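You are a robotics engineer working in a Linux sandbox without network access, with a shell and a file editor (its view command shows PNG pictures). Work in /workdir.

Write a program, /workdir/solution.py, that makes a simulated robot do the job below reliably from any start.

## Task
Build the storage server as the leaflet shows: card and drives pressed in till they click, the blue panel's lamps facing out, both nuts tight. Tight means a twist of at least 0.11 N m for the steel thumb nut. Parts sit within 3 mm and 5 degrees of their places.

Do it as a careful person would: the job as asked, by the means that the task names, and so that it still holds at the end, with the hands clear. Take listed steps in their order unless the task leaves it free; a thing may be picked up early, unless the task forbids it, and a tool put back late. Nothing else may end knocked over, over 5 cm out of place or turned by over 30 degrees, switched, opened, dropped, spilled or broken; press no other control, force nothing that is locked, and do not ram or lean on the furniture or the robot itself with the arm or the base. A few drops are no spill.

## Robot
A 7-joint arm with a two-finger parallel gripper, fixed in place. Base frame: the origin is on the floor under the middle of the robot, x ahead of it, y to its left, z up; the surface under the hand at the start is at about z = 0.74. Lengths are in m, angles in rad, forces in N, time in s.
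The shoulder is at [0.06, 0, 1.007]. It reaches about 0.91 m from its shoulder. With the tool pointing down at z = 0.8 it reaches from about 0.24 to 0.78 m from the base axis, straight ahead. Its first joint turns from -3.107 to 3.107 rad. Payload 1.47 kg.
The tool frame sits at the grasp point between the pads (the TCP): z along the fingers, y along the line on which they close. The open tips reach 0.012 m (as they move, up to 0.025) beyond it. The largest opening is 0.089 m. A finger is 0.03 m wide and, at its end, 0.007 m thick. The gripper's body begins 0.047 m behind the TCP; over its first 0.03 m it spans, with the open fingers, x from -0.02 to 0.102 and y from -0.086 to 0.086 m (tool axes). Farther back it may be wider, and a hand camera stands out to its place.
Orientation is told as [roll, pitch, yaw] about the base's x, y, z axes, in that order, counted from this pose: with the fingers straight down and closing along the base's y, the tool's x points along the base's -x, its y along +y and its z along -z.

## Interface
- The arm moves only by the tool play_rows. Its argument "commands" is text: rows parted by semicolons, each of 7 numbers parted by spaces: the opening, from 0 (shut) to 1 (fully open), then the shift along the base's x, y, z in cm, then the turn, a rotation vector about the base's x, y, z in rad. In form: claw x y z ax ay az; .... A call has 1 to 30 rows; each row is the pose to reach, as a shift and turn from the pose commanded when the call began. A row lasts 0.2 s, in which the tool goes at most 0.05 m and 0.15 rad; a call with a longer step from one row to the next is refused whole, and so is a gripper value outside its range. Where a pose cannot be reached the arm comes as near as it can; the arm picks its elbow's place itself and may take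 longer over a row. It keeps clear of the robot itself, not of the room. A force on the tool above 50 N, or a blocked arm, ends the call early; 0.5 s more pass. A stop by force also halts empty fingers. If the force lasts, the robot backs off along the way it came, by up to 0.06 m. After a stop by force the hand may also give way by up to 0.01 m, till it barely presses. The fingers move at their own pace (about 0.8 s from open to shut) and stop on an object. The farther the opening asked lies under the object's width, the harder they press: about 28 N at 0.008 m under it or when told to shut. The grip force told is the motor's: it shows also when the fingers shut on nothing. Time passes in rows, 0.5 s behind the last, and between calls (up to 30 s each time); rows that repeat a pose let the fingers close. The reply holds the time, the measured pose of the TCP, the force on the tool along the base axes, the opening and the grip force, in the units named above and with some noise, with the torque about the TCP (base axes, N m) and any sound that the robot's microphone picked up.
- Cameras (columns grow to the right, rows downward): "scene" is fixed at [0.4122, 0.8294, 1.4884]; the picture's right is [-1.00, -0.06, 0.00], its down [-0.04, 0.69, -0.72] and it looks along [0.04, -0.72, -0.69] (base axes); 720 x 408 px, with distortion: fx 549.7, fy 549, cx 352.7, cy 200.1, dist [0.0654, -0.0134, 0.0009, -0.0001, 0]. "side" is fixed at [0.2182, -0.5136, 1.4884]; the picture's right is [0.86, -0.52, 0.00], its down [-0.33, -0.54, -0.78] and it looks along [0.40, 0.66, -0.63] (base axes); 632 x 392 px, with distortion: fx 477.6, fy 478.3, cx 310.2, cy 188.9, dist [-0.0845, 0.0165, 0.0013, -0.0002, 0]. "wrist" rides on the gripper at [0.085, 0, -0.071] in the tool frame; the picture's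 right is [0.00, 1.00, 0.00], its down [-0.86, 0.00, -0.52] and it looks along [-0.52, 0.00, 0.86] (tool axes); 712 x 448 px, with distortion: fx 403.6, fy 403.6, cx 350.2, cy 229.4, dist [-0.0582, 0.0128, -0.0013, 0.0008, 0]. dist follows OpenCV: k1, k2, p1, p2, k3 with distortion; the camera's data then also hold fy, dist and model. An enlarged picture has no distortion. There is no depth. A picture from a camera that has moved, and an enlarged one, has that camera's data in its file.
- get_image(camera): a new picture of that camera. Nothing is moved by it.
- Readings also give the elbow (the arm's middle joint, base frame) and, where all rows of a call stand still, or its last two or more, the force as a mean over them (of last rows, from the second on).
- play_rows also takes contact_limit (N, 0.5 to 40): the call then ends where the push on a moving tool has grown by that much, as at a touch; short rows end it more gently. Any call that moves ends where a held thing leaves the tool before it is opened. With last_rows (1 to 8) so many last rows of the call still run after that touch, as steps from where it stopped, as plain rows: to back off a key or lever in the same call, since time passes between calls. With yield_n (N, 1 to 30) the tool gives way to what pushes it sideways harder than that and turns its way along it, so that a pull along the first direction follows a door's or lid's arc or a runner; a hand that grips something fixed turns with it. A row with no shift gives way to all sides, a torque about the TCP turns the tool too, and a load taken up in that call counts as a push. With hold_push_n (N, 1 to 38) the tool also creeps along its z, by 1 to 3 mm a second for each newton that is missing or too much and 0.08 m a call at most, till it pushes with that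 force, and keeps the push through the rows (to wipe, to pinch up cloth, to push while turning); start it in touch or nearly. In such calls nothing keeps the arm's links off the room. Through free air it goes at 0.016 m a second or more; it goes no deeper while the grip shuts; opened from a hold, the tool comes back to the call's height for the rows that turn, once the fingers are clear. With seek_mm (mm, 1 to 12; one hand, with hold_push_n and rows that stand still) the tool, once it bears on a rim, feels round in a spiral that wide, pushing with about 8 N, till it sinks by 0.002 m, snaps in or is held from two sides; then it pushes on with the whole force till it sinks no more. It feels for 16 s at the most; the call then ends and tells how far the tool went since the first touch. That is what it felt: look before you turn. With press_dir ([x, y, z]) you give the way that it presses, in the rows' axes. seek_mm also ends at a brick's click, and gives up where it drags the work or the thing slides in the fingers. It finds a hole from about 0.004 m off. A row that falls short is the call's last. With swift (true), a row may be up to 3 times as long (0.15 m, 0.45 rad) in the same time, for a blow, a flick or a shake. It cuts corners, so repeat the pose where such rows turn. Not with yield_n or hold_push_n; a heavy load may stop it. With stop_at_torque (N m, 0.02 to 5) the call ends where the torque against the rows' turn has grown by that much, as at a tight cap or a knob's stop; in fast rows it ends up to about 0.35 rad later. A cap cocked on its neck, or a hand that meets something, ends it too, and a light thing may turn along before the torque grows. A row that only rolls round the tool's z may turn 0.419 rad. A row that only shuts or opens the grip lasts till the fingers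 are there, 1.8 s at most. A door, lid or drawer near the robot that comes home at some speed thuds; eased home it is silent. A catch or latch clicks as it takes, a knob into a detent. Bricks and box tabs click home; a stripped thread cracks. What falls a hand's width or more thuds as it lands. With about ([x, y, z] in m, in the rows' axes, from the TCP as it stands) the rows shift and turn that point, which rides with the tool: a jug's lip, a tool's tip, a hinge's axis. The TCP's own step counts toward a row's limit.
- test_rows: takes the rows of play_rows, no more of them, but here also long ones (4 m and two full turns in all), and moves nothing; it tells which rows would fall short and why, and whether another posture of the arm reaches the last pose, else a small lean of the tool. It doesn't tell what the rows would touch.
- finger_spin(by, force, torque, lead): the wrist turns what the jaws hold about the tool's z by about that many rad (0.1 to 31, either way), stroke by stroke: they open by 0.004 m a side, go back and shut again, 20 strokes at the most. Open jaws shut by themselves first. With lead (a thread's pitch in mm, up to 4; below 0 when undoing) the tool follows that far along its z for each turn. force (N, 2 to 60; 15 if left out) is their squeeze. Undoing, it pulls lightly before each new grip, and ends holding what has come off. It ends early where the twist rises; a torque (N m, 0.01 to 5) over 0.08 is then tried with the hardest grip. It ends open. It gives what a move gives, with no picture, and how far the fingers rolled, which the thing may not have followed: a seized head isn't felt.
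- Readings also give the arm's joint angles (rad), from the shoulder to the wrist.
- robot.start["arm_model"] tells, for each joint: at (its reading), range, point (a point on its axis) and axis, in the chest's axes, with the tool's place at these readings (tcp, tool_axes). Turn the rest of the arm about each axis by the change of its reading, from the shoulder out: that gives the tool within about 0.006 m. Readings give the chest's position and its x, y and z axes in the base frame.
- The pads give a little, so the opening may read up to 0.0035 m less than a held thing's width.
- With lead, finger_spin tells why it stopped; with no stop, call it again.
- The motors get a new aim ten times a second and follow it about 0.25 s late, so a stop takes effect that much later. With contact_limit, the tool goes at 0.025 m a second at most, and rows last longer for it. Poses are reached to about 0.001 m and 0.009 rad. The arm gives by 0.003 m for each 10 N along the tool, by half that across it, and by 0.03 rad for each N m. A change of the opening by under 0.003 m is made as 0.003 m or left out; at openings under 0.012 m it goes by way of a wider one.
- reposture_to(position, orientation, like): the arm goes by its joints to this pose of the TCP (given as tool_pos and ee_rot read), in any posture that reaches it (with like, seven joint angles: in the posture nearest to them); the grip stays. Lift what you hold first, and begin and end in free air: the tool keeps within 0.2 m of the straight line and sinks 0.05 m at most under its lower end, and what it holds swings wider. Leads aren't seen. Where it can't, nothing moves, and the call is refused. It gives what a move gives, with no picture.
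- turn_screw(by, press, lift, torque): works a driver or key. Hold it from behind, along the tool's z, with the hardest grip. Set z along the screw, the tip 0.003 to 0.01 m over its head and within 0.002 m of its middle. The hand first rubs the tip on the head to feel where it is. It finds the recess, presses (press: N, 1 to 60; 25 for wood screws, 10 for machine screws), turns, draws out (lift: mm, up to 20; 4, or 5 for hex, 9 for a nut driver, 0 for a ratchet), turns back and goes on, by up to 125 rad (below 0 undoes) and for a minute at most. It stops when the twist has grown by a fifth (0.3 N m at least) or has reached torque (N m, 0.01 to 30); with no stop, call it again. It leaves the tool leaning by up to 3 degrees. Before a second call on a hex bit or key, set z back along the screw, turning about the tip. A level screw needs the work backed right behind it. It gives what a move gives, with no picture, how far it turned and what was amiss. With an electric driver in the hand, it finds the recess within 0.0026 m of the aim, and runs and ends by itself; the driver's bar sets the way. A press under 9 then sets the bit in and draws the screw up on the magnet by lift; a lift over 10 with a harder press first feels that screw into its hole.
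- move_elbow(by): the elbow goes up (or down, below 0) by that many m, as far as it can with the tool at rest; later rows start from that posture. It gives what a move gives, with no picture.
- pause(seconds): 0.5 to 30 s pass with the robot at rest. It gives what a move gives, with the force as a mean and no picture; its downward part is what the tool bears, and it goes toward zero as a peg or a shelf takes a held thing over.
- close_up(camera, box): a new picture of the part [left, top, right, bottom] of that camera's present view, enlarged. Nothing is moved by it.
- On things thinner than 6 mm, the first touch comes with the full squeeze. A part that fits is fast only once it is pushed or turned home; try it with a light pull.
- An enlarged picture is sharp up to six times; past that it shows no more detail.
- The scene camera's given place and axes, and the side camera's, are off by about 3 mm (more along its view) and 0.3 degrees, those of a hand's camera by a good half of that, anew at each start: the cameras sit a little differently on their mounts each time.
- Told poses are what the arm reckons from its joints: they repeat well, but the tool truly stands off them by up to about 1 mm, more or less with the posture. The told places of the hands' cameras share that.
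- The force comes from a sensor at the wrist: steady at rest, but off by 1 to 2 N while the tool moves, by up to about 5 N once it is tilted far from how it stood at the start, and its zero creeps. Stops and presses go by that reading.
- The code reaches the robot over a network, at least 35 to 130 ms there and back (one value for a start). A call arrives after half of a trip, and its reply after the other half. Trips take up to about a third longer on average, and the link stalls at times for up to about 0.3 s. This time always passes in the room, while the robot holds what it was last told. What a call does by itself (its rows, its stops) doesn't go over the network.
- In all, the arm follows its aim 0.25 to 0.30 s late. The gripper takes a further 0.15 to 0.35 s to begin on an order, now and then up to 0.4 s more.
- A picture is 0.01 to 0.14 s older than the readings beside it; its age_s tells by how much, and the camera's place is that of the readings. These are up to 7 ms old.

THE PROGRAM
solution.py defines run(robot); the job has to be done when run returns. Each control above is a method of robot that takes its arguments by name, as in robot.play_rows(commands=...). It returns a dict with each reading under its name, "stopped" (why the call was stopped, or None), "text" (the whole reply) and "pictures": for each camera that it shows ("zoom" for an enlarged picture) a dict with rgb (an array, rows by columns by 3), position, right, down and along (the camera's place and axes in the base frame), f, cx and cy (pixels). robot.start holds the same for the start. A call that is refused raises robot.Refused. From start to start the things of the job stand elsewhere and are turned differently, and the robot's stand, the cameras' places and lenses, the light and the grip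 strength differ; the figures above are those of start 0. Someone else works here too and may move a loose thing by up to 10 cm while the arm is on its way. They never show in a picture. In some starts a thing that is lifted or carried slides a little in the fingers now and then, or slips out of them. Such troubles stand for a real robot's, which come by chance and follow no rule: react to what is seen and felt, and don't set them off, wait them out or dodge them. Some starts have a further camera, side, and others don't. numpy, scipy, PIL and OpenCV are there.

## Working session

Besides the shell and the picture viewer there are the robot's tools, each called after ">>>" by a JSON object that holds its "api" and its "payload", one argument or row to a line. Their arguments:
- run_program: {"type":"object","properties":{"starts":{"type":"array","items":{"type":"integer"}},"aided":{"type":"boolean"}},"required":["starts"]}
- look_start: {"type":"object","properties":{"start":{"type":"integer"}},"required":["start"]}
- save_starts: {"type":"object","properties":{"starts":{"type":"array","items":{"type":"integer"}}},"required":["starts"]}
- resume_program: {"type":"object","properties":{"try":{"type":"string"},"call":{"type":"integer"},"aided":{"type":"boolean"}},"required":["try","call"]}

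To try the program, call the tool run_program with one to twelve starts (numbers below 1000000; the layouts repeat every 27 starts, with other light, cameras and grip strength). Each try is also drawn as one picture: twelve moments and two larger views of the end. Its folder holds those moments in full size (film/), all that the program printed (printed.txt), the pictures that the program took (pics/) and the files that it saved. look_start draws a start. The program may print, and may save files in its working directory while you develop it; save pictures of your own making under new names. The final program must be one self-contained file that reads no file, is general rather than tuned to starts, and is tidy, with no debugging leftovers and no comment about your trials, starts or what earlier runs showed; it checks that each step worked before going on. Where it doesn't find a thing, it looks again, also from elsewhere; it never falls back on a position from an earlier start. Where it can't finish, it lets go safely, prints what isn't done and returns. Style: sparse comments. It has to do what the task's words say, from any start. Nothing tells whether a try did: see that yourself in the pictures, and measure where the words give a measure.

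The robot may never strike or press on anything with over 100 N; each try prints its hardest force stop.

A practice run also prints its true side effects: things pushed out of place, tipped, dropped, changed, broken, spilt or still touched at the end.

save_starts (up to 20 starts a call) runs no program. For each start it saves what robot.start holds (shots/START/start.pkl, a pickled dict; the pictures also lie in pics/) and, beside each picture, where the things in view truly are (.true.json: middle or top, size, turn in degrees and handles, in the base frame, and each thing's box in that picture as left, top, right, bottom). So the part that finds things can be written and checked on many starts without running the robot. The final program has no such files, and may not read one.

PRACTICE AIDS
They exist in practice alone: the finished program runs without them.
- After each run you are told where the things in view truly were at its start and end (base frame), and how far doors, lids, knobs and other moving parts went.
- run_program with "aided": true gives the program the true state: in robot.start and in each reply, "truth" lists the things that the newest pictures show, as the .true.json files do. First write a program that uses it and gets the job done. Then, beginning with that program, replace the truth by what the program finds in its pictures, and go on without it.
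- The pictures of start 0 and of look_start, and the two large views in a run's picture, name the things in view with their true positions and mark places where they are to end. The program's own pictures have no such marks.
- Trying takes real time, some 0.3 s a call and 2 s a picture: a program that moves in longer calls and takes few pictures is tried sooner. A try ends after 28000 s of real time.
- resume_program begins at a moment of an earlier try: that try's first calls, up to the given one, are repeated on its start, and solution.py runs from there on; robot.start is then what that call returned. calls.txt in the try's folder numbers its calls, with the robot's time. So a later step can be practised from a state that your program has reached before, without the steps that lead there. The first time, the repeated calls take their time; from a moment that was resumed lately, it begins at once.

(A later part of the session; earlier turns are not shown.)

```bash
cd /workdir/s; cat a_geom.py b_arm.py c_shapes.py
```

```text
"""Builds the storage server. Lengths are in mm and poses are 4 x 4 matrices in the base frame."""
import itertools
from typing import NamedTuple

import cv2
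import numpy as np
from scipy.spatial.transform import Rotation

UP = np.array([0.0, 0.0, 1.0])
DOWN = np.diag([-1.0, 1.0, -1.0, 1.0])
SHOULDER = np.array([60.0, 0.0, 1007.0])
inv, norm, rad = np.linalg.inv, np.linalg.norm, np.radians


class Trouble(Exception):
    pass


class Astray(Trouble):
    """A part is not where it should be, and may lie any way up."""

    def __init__(self, thing, reason):
        super().__init__('the %s %s' % (thing.kind, reason))
        self.thing = thing


# ---------------------------------------------------------------- geometry

def pose(x=0.0, y=0.0, z=0.0, yaw=0.0):
    c, s = np.cos(yaw), np.sin(yaw)
    return np.array([[c, -s, 0, x], [s, c, 0, y], [0, 0, 1, z], [0, 0, 0, 1]], float)


def turn(vector):
    T = np.eye(4)
    T[:3, :3] = Rotation.from_rotvec(vector).as_matrix()
    return T


def rotvec(T):
    return Rotation.from_matrix(T[:3, :3]).as_rotvec()


def apply(T, points):
    return np.asarray(points, float) @ T[:3, :3].T + T[:3, 3]


def unit(v):
    return v / np.maximum(norm(v, axis=-1, keepdims=True), 1e-9)


def raised(T, dz):
    return pose(z=dz) @ T


def turned_about(T, point, vector):
    return pose(*point) @ turn(vector) @ pose(*-np.asarray(point, float)) @ T


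def blend(A, B, f):
    T = turn(f * rotvec(B @ inv(A))) @ A
    T[:3, 3] = A[:3, 3] + f * (B[:3, 3] - A[:3, 3])
    return T


def wrap(angle):
    return (angle + np.pi) % (2 * np.pi) - np.pi


def yaw_of(T):
    return np.arctan2(-T[0, 1], T[1, 1])


def bearing(p):
    return np.arctan2(p[1] - SHOULDER[1], p[0] - SHOULDER[0])


def radius(p):
    return np.hypot(p[0] - SHOULDER[0], p[1] - SHOULDER[1])


def polar(r, az, z):
    return np.array([SHOULDER[0] + r * np.cos(az), SHOULDER[1] + r * np.sin(az), z])


def outward(az):
    """Axis about which the fingers swing away from the robot."""
    return np.array([np.sin(az), -np.cos(az), 0.0])


def slack(T):
    """How far the arm is from being stretched straight with the tool at T."""
    wrist = T[:3, 3] - 247 * T[:3, 2] - SHOULDER
    across = wrist - T[:3, 2] * (wrist @ T[:3, 2])
    return 645 - norm(wrist - 76 * across / norm(across))


def tilt_and_spin(T):
    """The tool's tilt from straight down, and its spin counted from the last joint's dead spot."""
    axis = np.cross(-UP, T[:3, 2])
    tilt = axis / max(norm(axis), 1e-9) * np.arctan2(norm(axis), -T[2, 2])
    return tilt, (yaw_of(turn(-tilt) @ T) - bearing(T[:3, 3])) % (2 * np.pi)


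def spin_room(T):
    return np.pi - abs(tilt_and_spin(T)[1] - np.pi)


def leaned(T, pivot, margin=5):
    """T, swung outward about the pivot as far as the reach makes necessary."""
    for angle in np.arange(0, 1.0, 0.02):
        Q = turned_about(T, pivot, angle * outward(bearing(pivot)))
        if slack(Q) > margin:
            break
    return Q


# ---------------------------------------------------------------- the arm

class Arm:
    """Keeps the commanded pose (aim) apart from the measured one (at)."""

    def __init__(self, robot):
        self.robot = robot
        self.read(robot.start)
        self.aim, self.opening = self.at, self.width

    def read(self, reply):
        self.reply, self.text = reply, reply.get('text', '')
        self.at = pose(*1000 * np.array(reply['tool_pos']))
        self.at[:3, :3] = Rotation.from_euler('xyz', reply['ee_rot']).as_matrix() @ DOWN[:3, :3]
        self.width, self.force = 1000 * reply['width'], np.array(reply['force'], float)
        self.wrench = np.r_[self.force, 1000 * np.array(reply['moment'])]

    def play(self, path, **options):
        """Runs along the poses; False if the arm stopped on the way."""
        for first in range(0, len(path), 30):
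            part, claw = path[first:first + 30], np.clip(self.opening / 89, 0, 1)
            rows = [(claw, *(T[:3, 3] - self.aim[:3, 3]) / 10, *rotvec(T @ inv(self.aim))) for T in part]
            self.read(self.robot.play_rows(
                commands=';'.join(' '.join('%.5f' % v for v in row) for row in rows), **options))
            DEBUG_TEXT(self)
            if 'on the row' in self.text:
                way = part[-1][:3, 3] - self.aim[:3, 3]
                self.aim = blend(self.aim, part[-1], (self.at - self.aim)[:3, 3] @ way / max(way @ way, 1e-9))
                return False
            if self.reply['stopped'] or 'short' in self.text or 'left the tool' in self.text:
                self.aim = self.at
                return False
            self.aim = part[-1]
        return True

    def line(self, T, step=40.0, rest=0, **options):
        start, way = self.aim, T[:3, 3] - self.aim[:3, 3]
        n = max(1, int(np.ceil(max(norm(way) / step, norm(rotvec(T @ inv(start))) / 0.14))))
        return self.play([blend(start, T, k / n) for k in range(1, n + 1)] + [T] * rest, **options)

    def grip(self, opening):
        self.opening = opening
        self.play([self.aim] * 3)

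    def travel(self, goal, floor, tip=(0, 0, 25)):
        """Goes up, over and gently down, with the point tip (tool frame) no lower than floor on the way over."""
        def state(T):
            p, (tilt, spin) = apply(T, tip), tilt_and_spin(T)
            return np.array([*p, *tilt[:2], spin + wrap(bearing(T[:3, 3]) - bearing(p))])

        def tool(s):
            T = turn([s[3], s[4], 0]) @ pose(yaw=s[5] + bearing(s)) @ DOWN
            return leaned(pose(*s[:3]) @ T @ pose(*-np.array(tip, float)), s[:3], min(5, slack(goal) - 1))

        a, b = state(self.aim), state(goal)
        stops = [a, np.r_[a[:2], max(a[2], floor), a[3:]], np.r_[b[:2], max(b[2], floor), b[3:]], b]
        path, ends = [self.aim], []
        for u, v in zip(stops, stops[1:]):
            n = int(np.ceil(max(norm(v[:3] - u[:3]) / 30, norm(v[3:] - u[3:]) / 0.11)))
            for T in [tool(u + (v - u) * k / n) for k in range(1, n + 1)] + [tool(v)] * (n > 0):
                last = path[-1]
                m = max(1, int(np.ceil(max(norm(T[:3, 3] - last[:3, 3]) / 48, norm(rotvec(T @ inv(last))) / 0.145))))
                path += [blend(last, T, k / m) for k in range(1, m + 1)]
            ends.append(len(path))
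        if b[2] > floor - 3:
            return self.play(path[1:] + [goal])
        return self.play(path[1:ends[1]]) and self.play(path[ends[1]:] + [goal], contact_limit=7)

    def unfold(self, T):
        """Takes the posture with the elbow straight up, at T."""
        euler = Rotation.from_matrix((T @ DOWN)[:3, :3]).as_euler('xyz')
        like = [bearing(T[:3, 3]), 0, 0, 1.8, 0, 1.5, np.pi - tilt_and_spin(T)[1]]
        self.read(self.robot.reposture_to(position=list(T[:3, 3] / 1000), orientation=list(euler), like=like))
        self.aim = T

    def settle(self, T, point=(0, 0, 0)):
        """Goes to T; returns the shift that makes up for the tool's remaining lean at that point of it."""
        self.line(T, rest=1, contact_limit=6)
        off, lean = (self.at - self.aim)[:3, 3], rotvec(self.at @ inv(self.aim))
        # errors below the arm's smallest step cannot be corrected
        self.aim = turned_about(self.aim, self.aim[:3, 3], 0.7 * lean * (np.abs(lean) > 0.006))
        self.aim = pose(*0.7 * off * (np.abs(off) > 0.6)) @ self.aim
        if np.abs(lean).max() > 0.006:
            self.line(T, rest=1, contact_limit=6)
        return pose(*((T - self.at)[:2, :3] @ point))

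    def relax(self):
        """Takes the strain out of the arm while it touches something."""
        for _ in range(2):
            self.line(self.at, rest=1)

    def press(self, most):
        """Bears straight down, harder and harder, till a click is heard or the force is most."""
        start, zero, depth = self.aim, self.force, self.at[2, 3]
        clicked = False
        while not clicked and self.force[2] - zero[2] < most and depth - self.at[2, 3] < 14 and start[2, 3] - self.aim[2, 3] < 45:
            push = self.force - zero
            step = np.r_[np.clip(0.12 * push[:2], -1, 1), -np.clip((most + 1 - push[2]) / 2, 1.5, 4)]
            if not self.line(pose(*step) @ self.aim, rest=2):
                break
            clicked = self.clicked()
            DEBUG('   press', np.round(self.force - zero, 1), np.round(self.aim[:3, 3] - start[:3, 3], 1), np.round(self.at[:3, 3] - start[:3, 3], 1), clicked)
        self.line(raised(start, self.at[2, 3] - start[2, 3]), step=6, rest=1)
        return clicked or self.clicked()

    def clicked(self):
        return any('snap' in line or 'click' in line for line in self.text.split('\n') if line.startswith('heard'))


# ---------------------------------------------------------------- shapes of the things

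def as_boxes(blocks):
    return np.array([np.sort(np.reshape(b[:6], (3, 2)), 1).T for b in blocks], float)


def corners(box, margin=0.0):
    return np.array(list(itertools.product(*zip(box[0] - margin, box[1] + margin))))


class Shape:
    """Blocks (x0, x1, y0, y1, z0, z1, with a chamfer's width and height) and drawn outlines."""

    def __init__(self, blocks, outlines=(), step=3.0):
        self.boxes = as_boxes(blocks)
        self.size = np.abs(self.boxes).max((0, 1))
        edges = [(a, b) for loop in outlines for a, b in zip(loop, np.roll(loop, -1, 0))]
        for block, ((x0, y0, z0), (x1, y1, z1)) in zip(blocks, self.boxes):
            levels = [(0, z0), (0, z1 - block[7]), (block[6], z1)] if len(block) > 6 else [(0, z0), (0, z1)]
            rings = [np.array([(x0 + i, y0 + i, z), (x1 - i, y0 + i, z), (x1 - i, y1 - i, z), (x0 + i, y1 - i, z)])
                     for i, z in levels]
            edges += [(a, b) for ring in rings for a, b in zip(ring, np.roll(ring, -1, 0))]
            edges += list(zip(*rings[:2]))
        points, along = [], []
        for a, b in edges:
            n = max(1, round(norm(b - a) / step))
            points += [a + (b - a) * (k + 0.5) / n for k in range(n)]
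            along += [(b - a) / norm(b - a)] * n
        self.points, self.along = np.array(points), np.array(along)
        self.cores = self.boxes + np.array([[0.06, 0.06, 0.06], [-0.06, -0.06, -0.06]])
        self.cores[:, 1, 2] -= [block[7] if len(block) > 6 else 0 for block in blocks]

    def hides(self, points, eye):
        way = eye - points
        way[np.abs(way) < 1e-9] = 1e-9
        hidden = np.zeros(len(points), bool)
        for low, high in self.cores:
            a, b = (low - points) / way, (high - points) / way
            hidden |= np.maximum(np.minimum(a, b).max(1), 0) < np.minimum(np.maximum(a, b).min(1), 1)
        return hidden


def circle(x, y, z, r, n=16):
    a = np.arange(n) * 2 * np.pi / n
    return np.c_[x + r * np.cos(a), y + r * np.sin(a), np.full(n, z)]


def oblong(x, y0, y1, z):
    return np.array([(-x, y0, z), (x, y0, z), (x, y1, z), (-x, y1, z)], float)


def slab(length, thickness, top, bottom=0):
    return -length / 2, length / 2, -thickness / 2, thickness / 2, bottom, top


BAYS = (-36, -12, 12, 36)
STUDS = ((-60, -78), (60, 78))
POST_TOP, STUD_TOP, FLOOR = 124.3, 135, 12
STOCK = {'drive rack': [('fan', -47, 88, 0), ('screen', 47, 88, 0), ('card', 0, -102, 0)]
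         + [('drive', x, -12, np.pi / 2) for x in (66, 22, -22, -66)],
         'panel rack': [(kind, 0, 37 * i - 55.5, 0) for i, kind in enumerate(('front panel', 'vented panel', 'side panel', 'side panel'))]}


def guides(x, y, yaw, half, gap, lip, *rest):
    """The two channels that take a part's ends."""
    for s in (-1, 1):
        walls = [(s * half, s * (half + 3), -gap - 3, gap + 3)]
        for a, b, c, d in walls + [(s * (half - lip), s * (half + 1.8), t * gap, t * (gap + 3)) for t in (-1, 1)]:
            yield (x + c, x + d, y + a, y + b, *rest) if yaw else (x + a, x + b, y + c, y + d, *rest)


def rack_shape(kind, length, width, top):
    blocks = [slab(length, width, 7.5)]
    for part, x, y, yaw in STOCK[kind]:
        half, gap, _ = SHAPES[part].size
        blocks += [(x - 24, x + 24, y - 3.7, y + 3.7, 7.5, 14.5)] if part == 'card' else guides(x, y, yaw, half + 0.5, gap + 0.3, 8, 7.5, top)
    return Shape(blocks, step=4)


def frame_shape():
    blocks = [(*slab(134, 170, FLOOR), 0.6, 0.6), (-23.15, 23.15, -64.25, -55.95, FLOOR, 22.4)]
    for sx, sy in itertools.product((-1, 1), repeat=2):
        x, y, rest = 60 * sx, 78 * sy, (FLOOR, POST_TOP, 0.95, 2.1)
        blocks.append((x - 5, x + 5, y - 5, y + 5, *rest))
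        for s in (-1, 1):
            blocks.append((x + 1.92 * s, x + 5 * s, y - 4 * sy, y - 10.5 * sy, *rest))
            blocks.append((x - 4 * sx, x - 10.5 * sx, y + 1.92 * s, y + 5 * s, *rest))
    for x in BAYS:
        blocks += [(x - 4.75, x + 4.75, -41.45, 29.45, FLOOR, 15.75), (x - 1.3, x + 1.3, -34, 2, 15.75, 20.7)]
        blocks += guides(x, -6, np.pi / 2, 35.45, 5.1, 5, FLOOR, 52.4, 0.95, 2.1)
    for y, gap, top in ((47.1, 7.9, 42.4), (66.1, 1.87, 57.5)):
        blocks += guides(0, y, 0, 40.5, gap, 5, FLOOR, top, 0.95, 2.1)
    blocks += [(x - 2.3, x + 2.3, y - 2.3, y + 2.3, POST_TOP, STUD_TOP) for x, y in STUDS]
    return Shape(blocks, [oblong(21.15, -61.85, -58.35, 22.4), oblong(53.1, -66.8, 43.2, FLOOR + 0.1)])


def nut_shape():
    shape = Shape([slab(12, 12, 13.5)], [circle(0, 0, 14, 2.8, 12), circle(0, 0, 14, 8.3, 28), circle(0, 0, 0, 8.8, 28)])
    shape.points, shape.along = shape.points[:68], shape.along[:68]
    shape.boxes, shape.size = np.array([[(-9, -9, 0), (9, 9, 14)]], float), np.array([9, 9, 14.0])
    return shape


SHAPES = {
    'frame': frame_shape(),
    'fan': Shape([slab(80, 15, 80)]),
    'screen': Shape([slab(80, 3, 96)]),
    'card': Shape([slab(84, 1.6, 58, 8.5)]),
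    'drive': Shape([(*slab(70, 9.5, 100), 0.3, 0.3)]),
    'front panel': Shape([slab(109, 3, 111)]),
    'vented panel': Shape([slab(109, 3, 111)]),
    'side panel': Shape([slab(145, 3, 111)]),
    'comb': Shape([slab(100, 22, 15, 9.5)] + [(a, b, -11, 11, 0, 9.5) for a, b in
                                              ((-50, -41.5), (-30.5, -17.5), (-6.5, 6.5), (17.5, 30.5), (41.5, 50))]),
    'lid': Shape([slab(170, 134, 3), slab(89.2, 13.6, 27.5, 20), (-44.6, -32.6, -6.8, 6.8, 3, 20), (32.6, 44.6, -6.8, 6.8, 3, 20)],
                 [circle(y, -x, 3, 3.3, 8) for x, y in STUDS]),
    'nut': nut_shape(),
    'bench': Shape([slab(3000, 3000, 0, -100)], step=3000),
}
SHAPES.update({rack[0]: rack_shape(*rack) for rack in (('drive rack', 189, 254, 22.7), ('panel rack', 169, 145, 26.5))})


def on_face(loop):
    """An outline drawn in the level plane, stood up on a slab's face."""
    return loop[:, [0, 2, 1]]


class RoundNut(Shape):
    """The nut as it looks from any side: its rims, and its flanks where the view grazes them."""

    def __init__(self):
        rims = [circle(0, 0, z, r, round(3.4 * r) + 3) for z, r in ((14, 2.8), (14, 8.4), (4, 8.6), (0, 6.3), (0, 2.8))]
        flanks = np.concatenate([circle(0, 0, z, r, 24) for z, r in ((1, 6.3), (3, 6.3), (5, 8.9), (7, 8.9), (9, 8.9), (11, 8.9), (13, 8.9))])
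        self.points = np.concatenate(rims + [flanks])
        self.along = np.concatenate([unit(np.cross(UP, rim)) for rim in rims] + [0 * flanks + UP])
        self.boxes, self.size = as_boxes([slab(12.6, 12.6, 14)]), SHAPES['nut'].size

    def hides(self, points, eye):
        way = unit(eye - points)
        ray = points[:, None] + way[:, None] * np.arange(0.5, 24)[:, None]
        r, z = norm(ray[..., :2], axis=2), ray[..., 2]
        flank = ~np.isin(points[:, 2].round(1), (0, 4, 14))
        grazed = np.abs((unit(points[:, :2]) * unit(way[:, :2])).sum(1)) < 0.13
        return ((r < np.where(z > 4, 8.3, 6)) & (np.abs(z - 7) < 6.9)).any(1) | flank & ~grazed


# with the details that tell which way round a fallen part lies
MARKED = {
    'fan': Shape([slab(80, 15, 80)], [on_face(circle(0, 40, y, r, 2 * round(r))) for y, r in ((-7.5, 12.5), (7.5, 16), (-7.5, 38), (7.5, 38))]),
    'screen': Shape([slab(80, 3, 96)], [on_face(oblong(35, 5, 78, y)) for y in (-1.5, 1.5)]),
    'card': Shape([slab(84, 1.6, 58, 8.5), slab(40, 1.3, 57.8), (-4, 20, -7.2, -0.8, 17, 41)]),
    'drive': Shape([slab(70, 9.5, 100)], [on_face(oblong(29, *z, -4.75)) for z in ((22.5, 75), (75, 93))]),
    'nut': RoundNut(),
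}


class Thing:
    """A thing on the bench, or one that stands in a holder: local is its pose in there."""

    def __init__(self, kind, local, holder=None):
        self.kind, self.parts, self.holder, self.fallen = kind, [], None, False
        self.attach(holder, local)

    @property
    def shape(self):
        return MARKED[self.kind] if self.fallen and self.kind in MARKED else SHAPES[self.kind]

    @property
    def middle(self):
        return apply(self.T, (0, 0, self.shape.size[2] / 2))

    def attach(self, holder, local):
        if self.holder:
            self.holder.parts.remove(self)
        self.holder, self.local = holder, local
        if holder:
            holder.parts.append(self)

    @property
    def T(self):
        return self.holder.T @ self.local if self.holder else self.local

    @T.setter
    def T(self, T):
        self.local = inv(self.holder.T) @ T if self.holder else T

    def family(self):
        return [self] + self.parts


def make(kind, T):
    thing = Thing(kind, T)
    for part, x, y, yaw in STOCK.get(kind, ()):
        Thing(part, pose(x, y, 8, yaw), thing)
    return thing
```

```bash
cd /workdir/s; cat d_vision.py e_search.py
```

```text
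# ---------------------------------------------------------------- pictures

CAMERA = np.array([[0, -0.856, -0.517, 85], [1, 0, 0, 0], [0, -0.517, 0.856, -70.5], [0, 0, 0, 1]])


def fingertip(opening):
    """How far the fingers reach past the TCP."""
    return np.sqrt(55 ** 2 - (opening / 2 - 9) ** 2) - 29.3


def hand_boxes(opening, top=-200):
    """Five boxes for the hand's body and camera, then those for the fingers."""
    w, tip = opening / 2, fingertip(opening)
    blocks = [(-28, 28, -52, 52, top, -46), (-38, 38, -52, 52, top, -85), (-57, 0, -17, 17, top, -82),
              (74, 110, -14, 14, top, -66), (0, 80, -6, 6, top, -88), (-15, 15, -w - 18, w + 18, top, tip - 40)]
    blocks += [(-7, 7, -w - out, w + out, top, tip - back) for out, back in ((30, 47), (42, 56), (53, 62))]
    for s in (-1, 1):
        blocks += [(-15, 15, s * w, s * (w + 7), top, tip), (-8, 8, s * w, s * (w + 14), top, tip - 9)]
    return as_boxes(blocks)


def twist(v):
    return pose(*v[:3]) @ turn(v[3:])


class View:
    """An undistorted picture from the hand camera."""

    def __init__(self, picture, opening):
        f, fy = picture['f'], picture.get('fy', picture['f'])
        self.f, self.centre = f, np.array([picture['cx'], picture['cy']])
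        lens = [np.array([[f, 0, self.centre[0]], [0, g, self.centre[1]], [0, 0, 1]]) for g in (fy, f)]
        self.rgb = cv2.undistort(picture['rgb'], lens[0], np.array(picture.get('dist', np.zeros(5)), float), None, lens[1])
        self.tone = cv2.GaussianBlur(np.sqrt(self.rgb.astype(np.float32) + 4) * 16, (0, 0), 0.6)
        u, _, v = np.linalg.svd(np.c_[picture['right'], picture['down'], picture['along']])
        self.told = pose(*1000 * np.array(picture['position']))
        self.told[:3, :3] = u @ v
        self.T = self.told
        self.clear = np.zeros(self.rgb.shape[:2], np.uint8)
        self.clear[4:-4, 4:-4] = 1
        for box in hand_boxes(opening, -62)[5:]:
            self.blank(self.clear, self.told @ inv(CAMERA), box, 3)
        self.colours = None

    def blank(self, mask, T, box, margin):
        outline = np.clip(self.project(apply(T, corners(box, margin))), -9999, 9999)
        cv2.fillConvexPoly(mask, cv2.convexHull(outline.astype(np.int32)), 0)

    def pixel(self, points):
        return self.centre + self.f * points[..., :2] / np.maximum(points[..., 2:], 1e-3)

    def project(self, points):
        return self.pixel(apply(inv(self.T), points))

    def shows(self, uv, mask=None):
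        uv = np.round(np.clip(uv, 0, np.array(self.clear.shape[::-1]) - 1)).astype(int)
        return (self.clear if mask is None else mask)[uv[..., 1], uv[..., 0]] > 0

    def sample(self, image, uv):
        uv = uv.astype(np.float32)
        return cv2.remap(image, uv[..., 0], uv[..., 1], cv2.INTER_LINEAR, borderMode=cv2.BORDER_REPLICATE)

    def colour(self):
        """Per pixel: redness, blueness and lightness as logarithms, the bench's grey being zero."""
        if self.colours is None:
            r, g, b = np.log(cv2.GaussianBlur(self.rgb.astype(np.float32), (0, 0), 0.8) + 8).transpose(2, 0, 1)
            c = np.dstack([r - g, b - g, (r + g + b) / 3])
            some = c[::4, ::4][self.clear[::4, ::4] > 0]
            grey = np.median(some, 0)
            for width in (3, 2, 1.5, 1, 1, 1):
                grey = some[(np.abs(some - grey) < width * np.array([0.04, 0.04, 0.25])).all(1)].mean(0)
            self.colours = c - grey
        return self.colours


def edge_points(view, things, others):
    """Points on the edges of the things that the view shows, and the edges' normals in the picture."""
    points = np.concatenate([apply(t.T, t.shape.points) for t in things])
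    along = np.concatenate([t.shape.along @ t.T[:3, :3].T for t in things])
    uv = view.project(points)
    tangent = view.project(points + along) - uv
    length = norm(tangent, axis=1)
    keep = np.flatnonzero(view.shows(uv) & (length * norm(points - view.T[:3, 3], axis=1) > 0.25 * view.f))
    for t in list(things) + list(others):
        local = inv(t.T)
        keep = keep[~t.shape.hides(apply(local, points[keep]), apply(local, view.T[:3, 3]))]
    return points[keep], tangent[keep][:, ::-1] * (1, -1) / length[keep, None]


def contrast(view, uv, normal, span):
    """The contrast across each edge point, for offsets of up to span pixels."""
    offsets = np.arange(-span - 1, span + 1.01, 0.5)
    line = uv[:, None] + normal[:, None] * offsets[:, None]
    tangent = normal[:, None, ::-1] * (1, -1)
    tone = sum(view.sample(view.tone, line + k * tangent) for k in (-2, -1, 0, 1, 2)) / 5
    return offsets[1:-1], norm(tone[:, 2:] - tone[:, :-2], axis=2) / np.sqrt(3)


def nearest_edges(view, uv, normal, span):
    offsets, g = contrast(view, uv, normal, span)
    inner = g[:, 1:-1]
    merit = ((inner >= g[:, :-2]) & (inner > g[:, 2:]) & (inner > 1.2)) * inner / (inner + 4)
    k = (merit * np.exp(-0.5 * (offsets[1:-1] / (0.6 * span)) ** 2)).argmax(1)
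    row = np.arange(len(uv))
    a, b, c = g[row, k], g[row, k + 1], g[row, k + 2]
    offset = offsets[k + 1] + np.clip(0.25 * (a - c) / np.minimum(a - 2 * b + c, -1e-6), -0.25, 0.25)
    return offset, merit[row, k]


def slopes(camera, f, T, points, normal):
    """Pixels along the normals per twist of the thing at T (six columns) and of the camera (six more)."""
    p = apply(inv(camera), points)
    g = f / p[:, 2:] * np.c_[normal, -(normal * p[:, :2]).sum(1) / p[:, 2]]
    local = g @ camera[:3, :3].T @ T[:3, :3]
    return np.c_[local, np.cross(apply(inv(T), points), local), -g, -np.cross(p, g)]


def robust_step(J, offset, weight, spread, moved=0.0):
    """Least squares that discounts stray edges; spread is how far each unknown may be from its first guess."""
    step, stiffness = np.zeros(J.shape[1]), 3 / np.square(spread)
    for _ in range(8):
        error = offset - J @ step
        w = weight / (1 + (error / max(0.4, np.median(np.abs(error[weight > 0])))) ** 2)
        step = np.linalg.solve(J.T @ (J * w[:, None]) + np.diag(stiffness), J.T @ (w * offset) - stiffness * moved)
    return step


ON_BENCH = (20, 20, 0.01, 1e-5, 1e-5, 0.2)


def fit(view, thing, others, shift=8.0, swing=0.07, spread=ON_BENCH, whole=True):
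    """Moves the thing's pose onto its edges in the view; returns how well they match, from 0 to 1."""
    things = thing.family() if whole else [thing]
    others = [t for t in others if t not in things]
    points, normal = edge_points(view, things, others)
    if len(points) < 20:
        return 0.0
    if shift:
        some = slice(None, None, 1 + len(points) // 500)
        J = slopes(view.T, view.f, thing.T, points[some], normal[some])[:, [0, 1, 5]]
        pitch = 1.0 / np.percentile(np.abs(J), 80, axis=0)
        axes = [np.linspace(-s, s, 2 * min(int(np.ceil(s / p)), 12) + 1) for s, p in zip((shift, shift, swing), pitch)]
        trials = np.stack(np.meshgrid(*axes), -1).reshape(-1, 3).astype(np.float32)
        span = int(min(60, np.ceil((np.abs(J) @ (shift, shift, swing)).max()) + 2))
        _, g = contrast(view, view.project(points[some]), normal[some], span)
        g = cv2.GaussianBlur(g / (g + 5), (0, 1), 1.2)
        g -= 0.7 * cv2.blur(g, (13, 1))
        column = np.clip(2 * (J.astype(np.float32) @ trials.T + span + 0.75), 0, g.shape[1] - 1).astype(np.int16)
        across = J[:, :2] / np.maximum(norm(J[:, :2], axis=1, keepdims=True), 1e-6)
        rarity = (1 + ((across @ across.T) ** 8).sum(1)) ** -0.6
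        x, y, yaw = trials[(rarity @ np.take_along_axis(g, column, 1)).argmax()]
        thing.T = thing.T @ pose(x, y, 0, yaw)
    moved = np.zeros(6)
    for span in (3, 2.5, 2, 2):
        points, normal = edge_points(view, things, others)
        if len(points) < 20:
            return 0.0
        offset, weight = nearest_edges(view, view.project(points), normal, span)
        if np.count_nonzero(weight) < 10:
            return 0.0
        J = slopes(view.T, view.f, thing.T, points, normal)[:, :6]
        step = robust_step(J, offset, weight, spread, moved)
        thing.T, moved = thing.T @ twist(step), moved + step
    return float(np.mean(weight * np.exp(-0.5 * ((offset - J @ step) / 0.7) ** 2)))


def calibrate(views, frame, others, mount):
    """The hand camera's true place on its mount, from views of the frame that differ by the last joint."""
    T, seen = frame.T, []
    for view in views:
        view.T, frame.T = view.told @ twist(mount), T
        fit(view, frame, others, spread=(20, 20, 4, 0.006, 0.006, 0.2))
        points, normal = edge_points(view, [frame], [t for t in others if t is not frame])
        uv = view.project(points)
        offset, weight = nearest_edges(view, uv, normal, 2)
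        seen.append((view, apply(inv(frame.T), points), uv + normal * offset[:, None], normal, weight))
    spread, moved = (20, 20, 0.01, 0.004, 0.004, 0.2, 3, 3, 30, 0.003, 0.003, 0.003), np.r_[np.zeros(6), mount]
    for _ in range(3):
        rows = []
        for view, local, uv, normal, weight in seen:
            view.T, points = view.told @ twist(moved[6:]), apply(T, local)
            offset = ((uv - view.project(points)) * normal).sum(1)
            rows.append(np.c_[slopes(view.T, view.f, T, points, normal), offset, weight / 10])
        rows = np.concatenate(rows)
        step = robust_step(rows[:, :12], rows[:, 12], rows[:, 13], spread, moved)
        T, moved = T @ twist(step[:6]), moved + step
    frame.T = T
    DEBUG('calibrate', np.round(moved * ([1] * 3 + [1e3] * 3 + [1] * 3 + [1e3] * 3), 1), np.median(np.abs(rows[:, 12])).round(2))
    return moved[6:]


# ---------------------------------------------------------------- finding things

def like(colour, red, blue, width):
    return np.exp(-((colour[..., 0] - red) / width[0]) ** 2 - ((colour[..., 1] - blue) / width[1]) ** 2)


def ramp(value, low, high):
    return np.clip((value - low) / (high - low), 0, 1)


def pink(c):
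    return like(c, 0.29, 0.11, (0.15, 0.1))


def slate(c):
    return like(c, -0.03, 0.085, (0.07, 0.06)) * ramp(c[..., 2], -0.05, -0.2)


def dark(c):
    return np.maximum(slate(c), np.maximum(ramp(c[..., 2], -0.45, -0.7) * (c[..., 0] < 0.12), c[..., 0] < -0.15))


def red(c):
    return ramp(c[..., 0], 0.5, 0.8) * (c[..., 1] > -0.25)


def bare(c):
    return (np.abs(c[..., 0]) < 0.08) & (np.abs(c[..., 1] + 0.015) < 0.065) & (np.abs(c[..., 2] + 0.1) < 0.42)


PAINT = {'drive rack': (pink, 8), 'panel rack': (pink, 8), 'frame': (dark, 12), 'lid': (slate, 3), 'comb': (red, 15)}


def grid(centre, half, cell):
    steps = np.arange(-half, half + 0.1, cell)
    return np.dstack(np.meshgrid(centre[0] + steps, centre[1] + steps))


def from_above(view, xy, z, mask=None):
    """The view's colours on a level grid, and where it shows that grid."""
    uv = view.project(np.dstack([xy, np.full(xy.shape[:2], z)]))
    return view.sample(view.colour(), uv), view.shows(uv, mask)


def local_mean(image, mask):
    return cv2.filter2D(np.ascontiguousarray(image, np.float32), -1, (mask / mask.sum()).astype(np.float32))


def best_view(views, thing):
    points = np.concatenate([apply(t.T, t.shape.points[::5]) for t in thing.family()])
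    return max(views, key=lambda v: v.shows(v.project(points)).mean() - norm(v.T[:2, 3] - thing.T[:2, 3]) / 2000)


def oblong_candidates(kind, views, centre, half, bench, count=4):
    """Poses at which an oblong of the kind's size and colour stands out."""
    (test, height), size, cell = PAINT[kind], SHAPES[kind].size, 3.0
    xy = grid(centre, half, cell)
    layers = [from_above(view, xy, bench + height) for view in views]
    marks = [test(c) * seen for c, seen in layers]
    paint = np.max(marks, 0) if test is pink else sum(marks) / np.maximum(sum(seen for _, seen in layers), 1)
    paint = paint.astype(np.float32)
    best, yaws = np.full(paint.shape, -1.0), np.zeros(paint.shape)
    reach = int(norm(size[:2] + 14) / cell) + 1
    around = grid((0, 0), reach * cell, cell)
    for yaw in rad(np.arange(0, 180, 4)):
        depth = (size[:2] - np.abs(around @ pose(yaw=yaw)[:2, :2])).min(2)
        inside = ramp(depth, -1.5, 1.5) * np.where(depth < 14, 1, 0.3)
        outside = ramp(depth, 1.5, -1.5) * (depth > -12)
        kernel = (inside / inside.sum() - outside / outside.sum()).astype(np.float32)
        score = cv2.filter2D(paint, -1, kernel, borderType=cv2.BORDER_CONSTANT)
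        yaws[score > best], best = yaw, np.maximum(best, score)
    for _ in range(count):
        i = np.unravel_index(best.argmax(), best.shape)
        if best[i] < 0.15:
            break
        yield pose(*xy[i], bench, yaws[i]), best[i]
        best[norm(xy - xy[i], axis=2) < 60] = -1


def find_oblong(thing, views, others, centre, half, bench):
    """Puts the thing where it fits best; returns how sure that is."""
    flips = {'panel rack': (0, 1, 2, 3), 'drive rack': (0, 2), 'frame': (0, 2)}.get(thing.kind, (0,))
    full = {'comb': 0.8, 'lid': 0.6}.get(thing.kind, 0.4)
    found = [(0.0, thing.T)]
    for T, merit in oblong_candidates(thing.kind, views, centre, half, bench):
        if any(t.holder is None and t is not thing and norm(t.T[:2, 3] - T[:2, 3]) < 25 for t in others):
            continue
        for flip in flips:
            thing.T = T @ pose(yaw=flip * np.pi / 2)
            view = best_view(views, thing)
            match = fit(view, thing, others, 11, 0.09) * min(1, merit / full)
            for part in thing.parts:
                if part.kind == 'front panel':
                    face = apply(part.T, [[(x, 0, z) for x in range(-45, 46, 10) for z in (70, 85, 105)]])
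                    match *= 0.6 + 0.4 * min(1, 2 * (view.sample(view.colour(), view.project(face))[..., 1] > 0.2).mean())
            found.append((match, thing.T))
    found.sort(key=lambda entry: -entry[0])
    DEBUG(thing.kind, [round(float(f[0]), 2) for f in found[:4]])
    match, thing.T = found[0]
    return match


def nut_candidates(views, others, centre, half, bench):
    """Places where a dark hole shows in a pale ring on the bare bench, the likeliest first."""
    xy, around = grid(centre, half, 1.25), grid((0, 0), 10, 1.25)
    r, sector = norm(around, axis=2), (np.arctan2(around[..., 1], around[..., 0]) * 3 / np.pi).round() % 6
    found = []
    for view in views:
        colour, seen = from_above(view, xy, bench + 14)
        ring = np.min([local_mean(colour[..., 2], (r > 4.5) & (r < 7) & (sector == k)) for k in range(6)], 0)
        score = (ring - local_mean(colour[..., 2], r < 1.9)) * (ring > -0.35) * seen
        score *= local_mean(np.abs(colour[..., :2]).max(2), r < 7) < 0.12
        peaks = np.argwhere((score == cv2.dilate(score, np.ones((9, 9)))) & (score > 0.2))
        for i in sorted(map(tuple, peaks), key=lambda i: -score[i])[:12]:
            nut = Thing('nut', pose(*xy[i], bench))
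            if any(t.holder is None and (np.abs(apply(inv(t.T), nut.T[:3, 3])[:2]) < t.shape.size[:2] + 5).all() for t in others):
                continue
            near = circle(*xy[i], bench, 22, 24)
            shown = view.shows(view.project(near))
            for t in others:
                shown &= ~t.shape.hides(apply(inv(t.T), near), apply(inv(t.T), view.T[:3, 3]))
            clear = (bare(view.sample(view.colour(), view.project(near)[None])[0]) | ~shown).mean()
            found.append((fit(view, nut, others, 2, 0) * clear * min(1, score[i] / 0.45), nut.T))
    places = []
    for merit, T in sorted(found, key=lambda entry: -entry[0]):
        if merit > 0.3 and all(norm(T[:2, 3] - Q[:2, 3]) > 14 for _, Q in places):
            places.append((merit, T))
    return places
```

```bash
cd /workdir/s; cat e2_fallen.py f2_regrasp.py
```

```text
# ---------------------------------------------------------------- finding a part that has fallen

def straight_edges(view):
    """The picture's straight edges as pairs of rays, and a map of how strong and how directed its edges are."""
    r, g, b = view.tone.transpose(2, 0, 1)
    found = [cv2.createLineSegmentDetector(scale=1).detect(np.clip(c, 0, 255).astype(np.uint8))[0] for c in (1.4 * g - 50, r - b + 128)]
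    ends = np.concatenate([f for f in found if f is not None]).reshape(-1, 2, 2)
    ends = ends[(norm(ends[:, 0] - ends[:, 1], axis=1) > 14) & view.shows(ends).all(1)]
    gx, gy = (cv2.Sobel(view.tone, -1, *d) / 8 for d in ((1, 0), (0, 1)))
    tensor = np.dstack([(gx * gx - gy * gy).mean(2), (2 * gx * gy).mean(2)])
    tensor /= norm(tensor, axis=2, keepdims=True) + 5
    return np.dstack([(ends - view.centre) / view.f, np.ones((len(ends), 2))]) @ view.T[:3, :3].T, tensor


def depth_in(points, things):
    """How near the points are to the things; below 0 inside them."""
    gap = np.full(len(points), 99.0)
    for t in things:
        local = apply(inv(t.T), points)
        near = (np.abs(local) < t.shape.size + 5).all(1)
        d = np.maximum(t.shape.boxes[:, None, 0] - local[near], local[near] - t.shape.boxes[:, None, 1])
        gap[near] = np.minimum(gap[near], d.max(2).min(0))
    return gap


def stray_lines(views, things, centre, half, bench):
    """Straight edges in space that several views agree on and that no known thing accounts for."""
    edges, share, lines = [straight_edges(view) for view in views], np.linspace(0.08, 0.92, 7)[:, None], []
    for a, b in itertools.permutations(range(len(views)), 2):
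        rays, other, base = edges[a][0], edges[b][0], views[b].T[:3, 3] - views[a].T[:3, 3]
        planes = unit(np.cross(other[:, 0], other[:, 1]))
        ends = views[a].T[:3, 3] + rays[:, None] * ((planes @ base)[:, None] / np.einsum('iek,jk->ije', rays, planes + 1e-9))[..., None]
        good = ((np.abs(ends[..., 2] - bench - 88) < 91) & (norm(ends[..., :2] - centre[:2], axis=3) < half)).all(2)
        i, j = np.nonzero(good & (np.abs(unit(np.cross(rays[:, 0], rays[:, 1])) @ planes.T) < 0.99))
        points = ends[i, j, None, 0] * (1 - share) + ends[i, j, None, 1] * share
        if not len(points):
            continue
        support = []
        for view, (_, tensor) in zip(views, edges):
            uv = view.project(points)
            x, y = unit(uv[:, -1] - uv[:, 0]).T
            agree = (view.sample(tensor, uv) * np.c_[y * y - x * x, -2 * x * y][:, None]).sum(2)
            support.append(np.where(view.shows(uv), agree, 0.2).mean(1))
        support = np.array(support)
        merit = np.sort(np.delete(support, [a, b], 0), 0)[-2:].mean(0) * 0.7 + support.mean(0) * 0.3
        good = (support[b] > 0.45) & (merit > 0.55)
        lines += [(m, (a, k), e) for m, k, e in zip(merit[good], i[good], ends[i, j][good])]
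    best = {source: (merit, ends) for merit, source, ends in sorted(lines, key=lambda line: line[0])}
    kept, taken = [], np.full((1, 3), 1e6)
    for merit, (p, q) in sorted(best.values(), key=lambda line: -line[0] ** 3 * norm(line[1][0] - line[1][1])):
        points = np.linspace(p, q, int(norm(p - q) / 3) + 2)
        fresh = norm(points[:, None] - taken, axis=2).min(1) > 2.5
        if norm(p - q) < 180 and fresh.mean() > 0.4 and (depth_in(points, things) > 2).mean() > 0.5:
            kept.append((p, q))
            taken = np.r_[taken, points[fresh]]
    return np.reshape(kept[:90], (-1, 2, 3))


def box_guesses(lines, size, count):
    """Poses for the middle of a box of that size which lay its edges along the lines, the likeliest first."""
    long, middle, thin = np.argsort(-size)
    points = np.concatenate([np.linspace(p, q, int(norm(p - q) / 6) + 2) for p, q in lines])
    along = np.concatenate([[unit(p - q)] * (int(norm(p - q) / 6) + 2) for p, q in lines])
    guesses = []
    for p, q in lines[:40]:
        u, towards = unit(q - p), lines.mean(1) - p
        across = towards - np.outer(towards @ u, u)
        level = unit(np.cross(u, UP))
        flat = np.abs((unit(lines[:, 1] - lines[:, 0]) * unit(np.cross(u, across))).sum(1)) < 0.12
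        ways = np.r_[unit(across[flat & (np.abs(norm(across, axis=1) - 12 - size[long] / 2) < size[long] / 2)]), [level, -level, np.cross(u, level)]]
        for w, (a, b) in itertools.product(ways, ((long, middle), (middle, long)) if size[middle] > 30 else ((long, middle), (long, thin))):
            if norm(q - p) < size[a] + 8 and norm(w) > 0.5:
                axes = np.zeros((3, 3))
                axes[:, a], axes[:, b] = u, w
                axes[:, 3 - a - b] = np.cross(axes[:, (4 - a - b) % 3], axes[:, (5 - a - b) % 3])
                for start, side in itertools.product((p + u * (size[a] / 2 - 1), q - u * (size[a] / 2 - 1)), (-1, 1)):
                    guesses.append(np.c_[axes, start + w * size[b] / 2 + side * axes[:, 3 - a - b] * size[3 - a - b] / 2])
    guesses, merits = np.array(guesses, np.float32), []
    for some in np.array_split(guesses, 1 + len(guesses) // 500):
        out = np.abs((points - some[:, None, :, 3]) @ some[:, :, :3]) - size / 2
        parallel = np.abs(along @ some[:, :, :3]) > 0.97
        off = np.where(parallel, np.maximum(out, 0), out)
        merits += list(((np.exp(-(off ** 2).sum(2) / 20) + 0.15 * (np.abs(out.max(2)) < 2.5)) * parallel.any(2)).sum(1))
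    chosen = []
    for k in np.argsort(merits)[::-1][:600]:
        T = np.r_[guesses[k], [[0, 0, 0, 1]]].astype(float)
        if len(chosen) < count and all(norm((T - Q)[:3, 3]) > 4 or np.abs(np.diag(T.T @ Q)[:3]).min() < 0.997 for Q in chosen):
            chosen.append(T)
    return chosen


def fit_freely(views, thing, others, spans):
    """Moves the thing any way onto its edges in all the views; returns the evidence for it, and how well they match."""
    for span in spans:
        rows = [np.zeros((0, 8))]
        for view in views:
            points, normal = edge_points(view, [thing], others)
            if len(points):
                offset, weight = nearest_edges(view, view.project(points), normal, span)
                rows.append(np.c_[slopes(view.T, view.f, thing.T, points, normal)[:, :6], offset, weight])
        rows = np.concatenate(rows)
        if np.count_nonzero(rows[:, 7]) < 12 * len(views):
            return -np.inf, 0.0
        step = robust_step(rows[:, :6], rows[:, 6], rows[:, 7], (3, 3, 3, 0.05, 0.05, 0.05))
        thing.T = thing.T @ twist(step)
    match = rows[:, 7] * np.exp(-0.5 * ((rows[:, 6] - rows[:, :6] @ step) / 0.7) ** 2)
    return (match - 0.28).sum(), match.mean()


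def foot(point, things, bench):
    """The place on the surface under the point."""
    column = np.array([(*point[:2], z) for z in np.r_[np.arange(point[2], bench, -0.5), bench]])
    return column[np.r_[depth_in(column, things)[:-1] < 0.1, True].argmax()]


def nut_spots(views, things, centre, half, bench):
    """Places where the views agree on a pale grey spot of a nut's size, the likeliest first."""
    xy, around, peaks = grid(centre, half, 1.5), grid((0, 0), 15, 1.5), []
    r, sector = norm(around, axis=2), (np.arctan2(around[..., 1], around[..., 0]) * 4 / np.pi).round() % 8
    for level in bench + np.array([15, 24, POST_TOP + 16]):
        scores = []
        for view in views:
            colour, seen = from_above(view, xy, level)
            pale = np.exp(3 * (colour[..., 2] - 2 * np.abs(colour[..., :2]).max(2)))
            rim = np.sort([local_mean(pale, (r > 11) & (r < 15) & (sector == k)) for k in range(8)], 0)[-2]
            score = np.log(local_mean(pale, r < 7.5) + 0.03) - np.log(rim + 0.03)
            scores.append(np.where(seen, np.tanh(np.maximum(score, 0)), 0.15))
        score = np.mean(scores, 0).astype(np.float32)
        peaks += [(score[i, j], *xy[i, j], level) for i, j in np.argwhere((score == cv2.dilate(score, np.ones((9, 9)))) & (score > 0.17))]
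    spots = []
    for _, x, y, level in sorted(peaks, reverse=True):
        p = foot(np.array([x, y, level - 4]), things, bench)
        if level - p[2] < 26 and depth_in(p[None] + 8 * UP, things) > 4 and all(norm(p - q) > 10 for q in spots):
            spots.append(p)
    return spots


def nut_poses(p):
    """A nut that stands at p, is upside down there, or lies on its side."""
    lying = [pose(*p + 9 * UP, yaw) @ turn([0, np.pi / 2, 0]) @ pose(z=-8) for yaw in rad(np.arange(0, 360, 36))]
    return [pose(*p), pose(*p + 14 * UP) @ DOWN] + lying


def bulk(kind):
    """The one box that is most like the part."""
    boxes = SHAPES[kind].boxes
    return np.array([boxes.min((0, 1)), boxes.max((0, 1))]) if kind == 'comb' else boxes[0]


def ways_round(kind, T):
    """The poses in which the part takes up about the same room as at T."""
    box = bulk(kind)
    for Q in map(turn, Rotation.create_group('O').as_rotvec()):
        spare = (np.abs(Q[:3, :3]) @ (box[1] - box[0]) - box[1] + box[0]).round(1) / 2
        if np.abs(spare).max() < 4:
            yield from (T @ pose(*box.mean(0) + shift) @ Q @ pose(*-box.mean(0)) for shift in set(itertools.product(*zip(spare, -spare))))


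def ranked(views, thing, others, guesses, spans):
    """The guesses, fitted to the views, with their matches; the best first, and of equals the one turned least."""
    trial, found = Thing(thing.kind, thing.T), []
    trial.fallen = True
    for trial.T in guesses:
        near = [t for t in others if norm(t.T[:2, 3] - trial.T[:2, 3]) < 250]
        evidence, match = fit_freely(views, trial, near, spans)
        found.append((evidence - 3 * norm(rotvec(inv(thing.T) @ trial.T)) * (thing.kind != 'nut'), match, trial.T))
    return [entry[1:] for entry in sorted(found, key=lambda entry: -entry[0])]


def fallen_poses(views, thing, others, centre, bench):
    """How the thing may lie near the centre, with the matches, the likeliest first."""
    if thing.kind == 'nut':
        spots = nut_spots(views, others, centre, 280, bench)[:10]
        found = [ranked(views, thing, others, nut_poses(p), (3, 2, 2))[0] for p in spots]
        return sorted(found, key=lambda entry: -entry[0])
    box, lines = bulk(thing.kind), stray_lines(views, others, centre, 260, bench)
    guesses = [T @ pose(*-box.mean(0)) for T in box_guesses(lines, box[1] - box[0], 16)] if len(lines) else []
    guesses = [T for T in guesses if clearance(T, box[None], others + [Thing('bench', pose(z=bench))]) > -6]
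    best = ranked(views, thing, others, guesses + [thing.T], (6, 4, 3, 2))[:4]
    return ranked(views, thing, others, [Q for _, T in best for Q in ways_round(thing.kind, T)], (5, 3, 2))


# ---------------------------------------------------------------- planning how to right a fallen part

class Plan(NamedTuple):
    """A grip of that width on a fallen part, and the pose in which to set it down; with none, it is fit to go in."""
    cost: float
    grip: np.ndarray
    width: float
    goal: np.ndarray = None


PAD = np.dstack([grid((0, -15), 14.5, 1.0), np.zeros((30, 30))]).reshape(-1, 3)[:, [0, 2, 1]]
STEEPEST = -np.cos(rad(65))


def opening_for(width):
    return float(np.clip(width + 8, 12.5, 89))


def is_thin(kind):
    return SHAPES[kind].size[1] < 2


def handles(thing):
    """Blocks by which to hold the thing: each as the pose of its middle, with y between the fingers, and its half sizes."""
    if thing.kind == 'nut':
        level = np.arctan2(thing.T[2, 1], thing.T[2, 0])
        return ([(pose(z=9, yaw=level + yaw), np.array([3, 9, 5])) for yaw in rad(np.arange(0, 180, 22.5))]
                + [(pose(z=7, yaw=level) @ turn([np.pi / 2, 0, 0]), np.array([4.4, 7, 4.4]))])
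    boxes = [bulk('comb')] if thing.kind == 'comb' else thing.shape.boxes
    found = [(pose(*box.mean(0)) @ Q, np.abs(np.ptp(box, axis=0) @ Q[:3, :3]) / 2)
             for box in boxes for Q in (pose(), pose(yaw=np.pi / 2), turn([np.pi / 2, 0, 0]))]
    return [(H, half) for H, half in found if half[1] < 42.5]


def rests(thing, handle):
    """The ways in which the thing can stand on the origin with the fingers level, and how far each is from upright."""
    for up in (handle[:3, 0], handle[:3, 2], -handle[:3, 0], -handle[:3, 2]):
        if abs(up[1]) > 0.9 if is_thin(thing.kind) else up[2] > 0.9 or thing.kind != 'lid':
            T = pose()
            T[:3, :3] = np.cross(handle[:3, 1], up), handle[:3, 1], up
            points = apply(T, thing.shape.points)
            yield 1 - up[2] + 0.5 * abs(up[1]) * (thing.kind != 'nut'), pose(*-points.mean(0)[:2], -points[:, 2].min()) @ T


def holds(thing, things):
    """Grips on the thing as it lies that let it be set down again, with what speaks against them, the best first."""
    found, ground = [], [Thing('bench', pose())]
    for handle, half in handles(thing):
        width, ways = 2 * half[1], list(rests(thing, handle))
        hand = np.r_[hand_boxes(opening_for(width) + 2), hand_boxes(width + 1.4)]
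        offsets = [x for x in (0, -4, 4, -8, 8, -12, 12, -24, 24, -36, 36) if abs(x) < half[[0, 2]].max() + 10]
        for angle, spin in itertools.product(rad(np.arange(0, 360, 10)), (0, np.pi)):
            tips = turn([0, angle, 0]) @ pose(yaw=spin) @ DOWN
            T, best = thing.T @ handle @ tips, {}
            if T[2, 2] > STEEPEST or abs(T[2, 1]) > 0.7:
                continue
            for x in offsets:
                grip = handle @ tips @ pose(x, 0, -fingertip(width))
                deepest = min(14, leeway(thing.T @ grip, hand, things + [thing]))
                for k, (rank, rest) in enumerate(ways):
                    down = (rest @ grip)[2, 2]
                    if down > STEEPEST:
                        continue
                    clear = leeway(rest @ grip, hand, ground)
                    # a small thing may have to be let go a little above the bench
                    for depth in {min(deepest, clear - fall / down) for fall in (0, 3, 6, 9)}:
                        pad = apply(tips, PAD + (x, 0, depth))
                        pad = pad[(np.abs(pad) < half).all(1)]
                        if len(pad) > 15:
                            fall = max(0, (clear - depth) * down)
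                            lever = norm(apply(thing.T @ handle, pad.mean(0)) - thing.middle)
                            cost = 40 * rank + 1.5 * fall + 150 / len(pad) ** 0.5 + 0.3 * lever + 6 * (2 + T[2, 2] + down)
                            if k not in best or cost < best[k].cost:
                                best[k] = Plan(cost, backed(grip, -depth), width, raised(rest, fall))
            found += best.values()
    return sorted(found, key=lambda plan: plan.cost)


def shelves(thing, rest, racks):
    """Poses for a thin part that lies across two racked ones, with its top end standing out over theirs."""
    flat = pose()
    flat[:3, :3] = UP, np.cross(rest[2, :3], UP), rest[2, :3]
    overhang = GRIPS[thing.kind][1] + 2 - thing.shape.size[2]
    for rack in racks:
        for a, b in zip(rack.parts, rack.parts[1:]):
            if np.allclose(a.shape.size, b.shape.size):
                length, _, top = a.shape.size
                for yaw in (0, np.pi):
                    yield (blend(a.T, b.T, 0.5) @ pose(yaw=yaw) @ pose(length + overhang, 0, top + SHAPES[thing.kind].size[1])
                           @ flat @ pose(-5 * (thing.kind == 'card')))


def difficulty(T, width, things, floorplan):
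    """The awkwardness of a pose in which the fingertips may all but touch what a part lies on."""
    opening = opening_for(width)
    if T[2, 2] > 0.25 or clearance(T, hand_boxes(opening), things) < 0.3:
        return np.inf
    return max(awkwardness(T, opening, []), awkwardness(backed(T, 10), opening, things)) + floorplan.intrusion(T, opening)


def proper_grips(kind, T, things, floorplan):
    """The grips with which the part is put in, while it lies at T."""
    width, usual = GRIPS[kind]
    return [Plan(difficulty(T @ grip, width, things, floorplan) + usual - depth, grip, width)
            for depth in (usual, 20, 12, 8) if depth <= usual for grip in upright(kind, depth)]


def stands_free(thing, things, bench):
    """Whether the thing stands upright on the bare bench."""
    base = apply(thing.T, corners(np.array([-thing.shape.size, thing.shape.size]) * (1, 1, 0)))
    return thing.T[2, 2] > 0.98 and np.abs(base[:, 2] - bench).max() < 2.5 and clearance(raised(thing.T, -3), thing.shape.boxes, things) > -0.5


def turnovers(thing, things, floorplan, bench):
    """Ways to take a fallen part and set it down nearer to upright, or where it is easier to get at."""
    spot = floorplan.roomiest([t for t in things if not t.holder and t.kind != 'bench'])
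    racks, best = [t for t in things if 'rack' in t.kind], np.inf
    for plan in holds(thing, things):
        cost = plan.cost + difficulty(thing.T @ plan.grip, plan.width, things, floorplan)
        if cost > best + 45:
            continue
        if is_thin(thing.kind):
            goals = [(min(p.cost for p in proper_grips(thing.kind, T, things, floorplan)), T) for T in shelves(thing, plan.goal, racks)]
        else:
            goals = [(0, pose(*spot, bench, yaw) @ plan.goal) for yaw in rad(np.arange(0, 360, 30))]
        for later, T in goals:
            total = cost + later + difficulty(T @ plan.grip, plan.width, things, floorplan)
            best = min(best, total)
            yield plan._replace(cost=total, goal=T)
```

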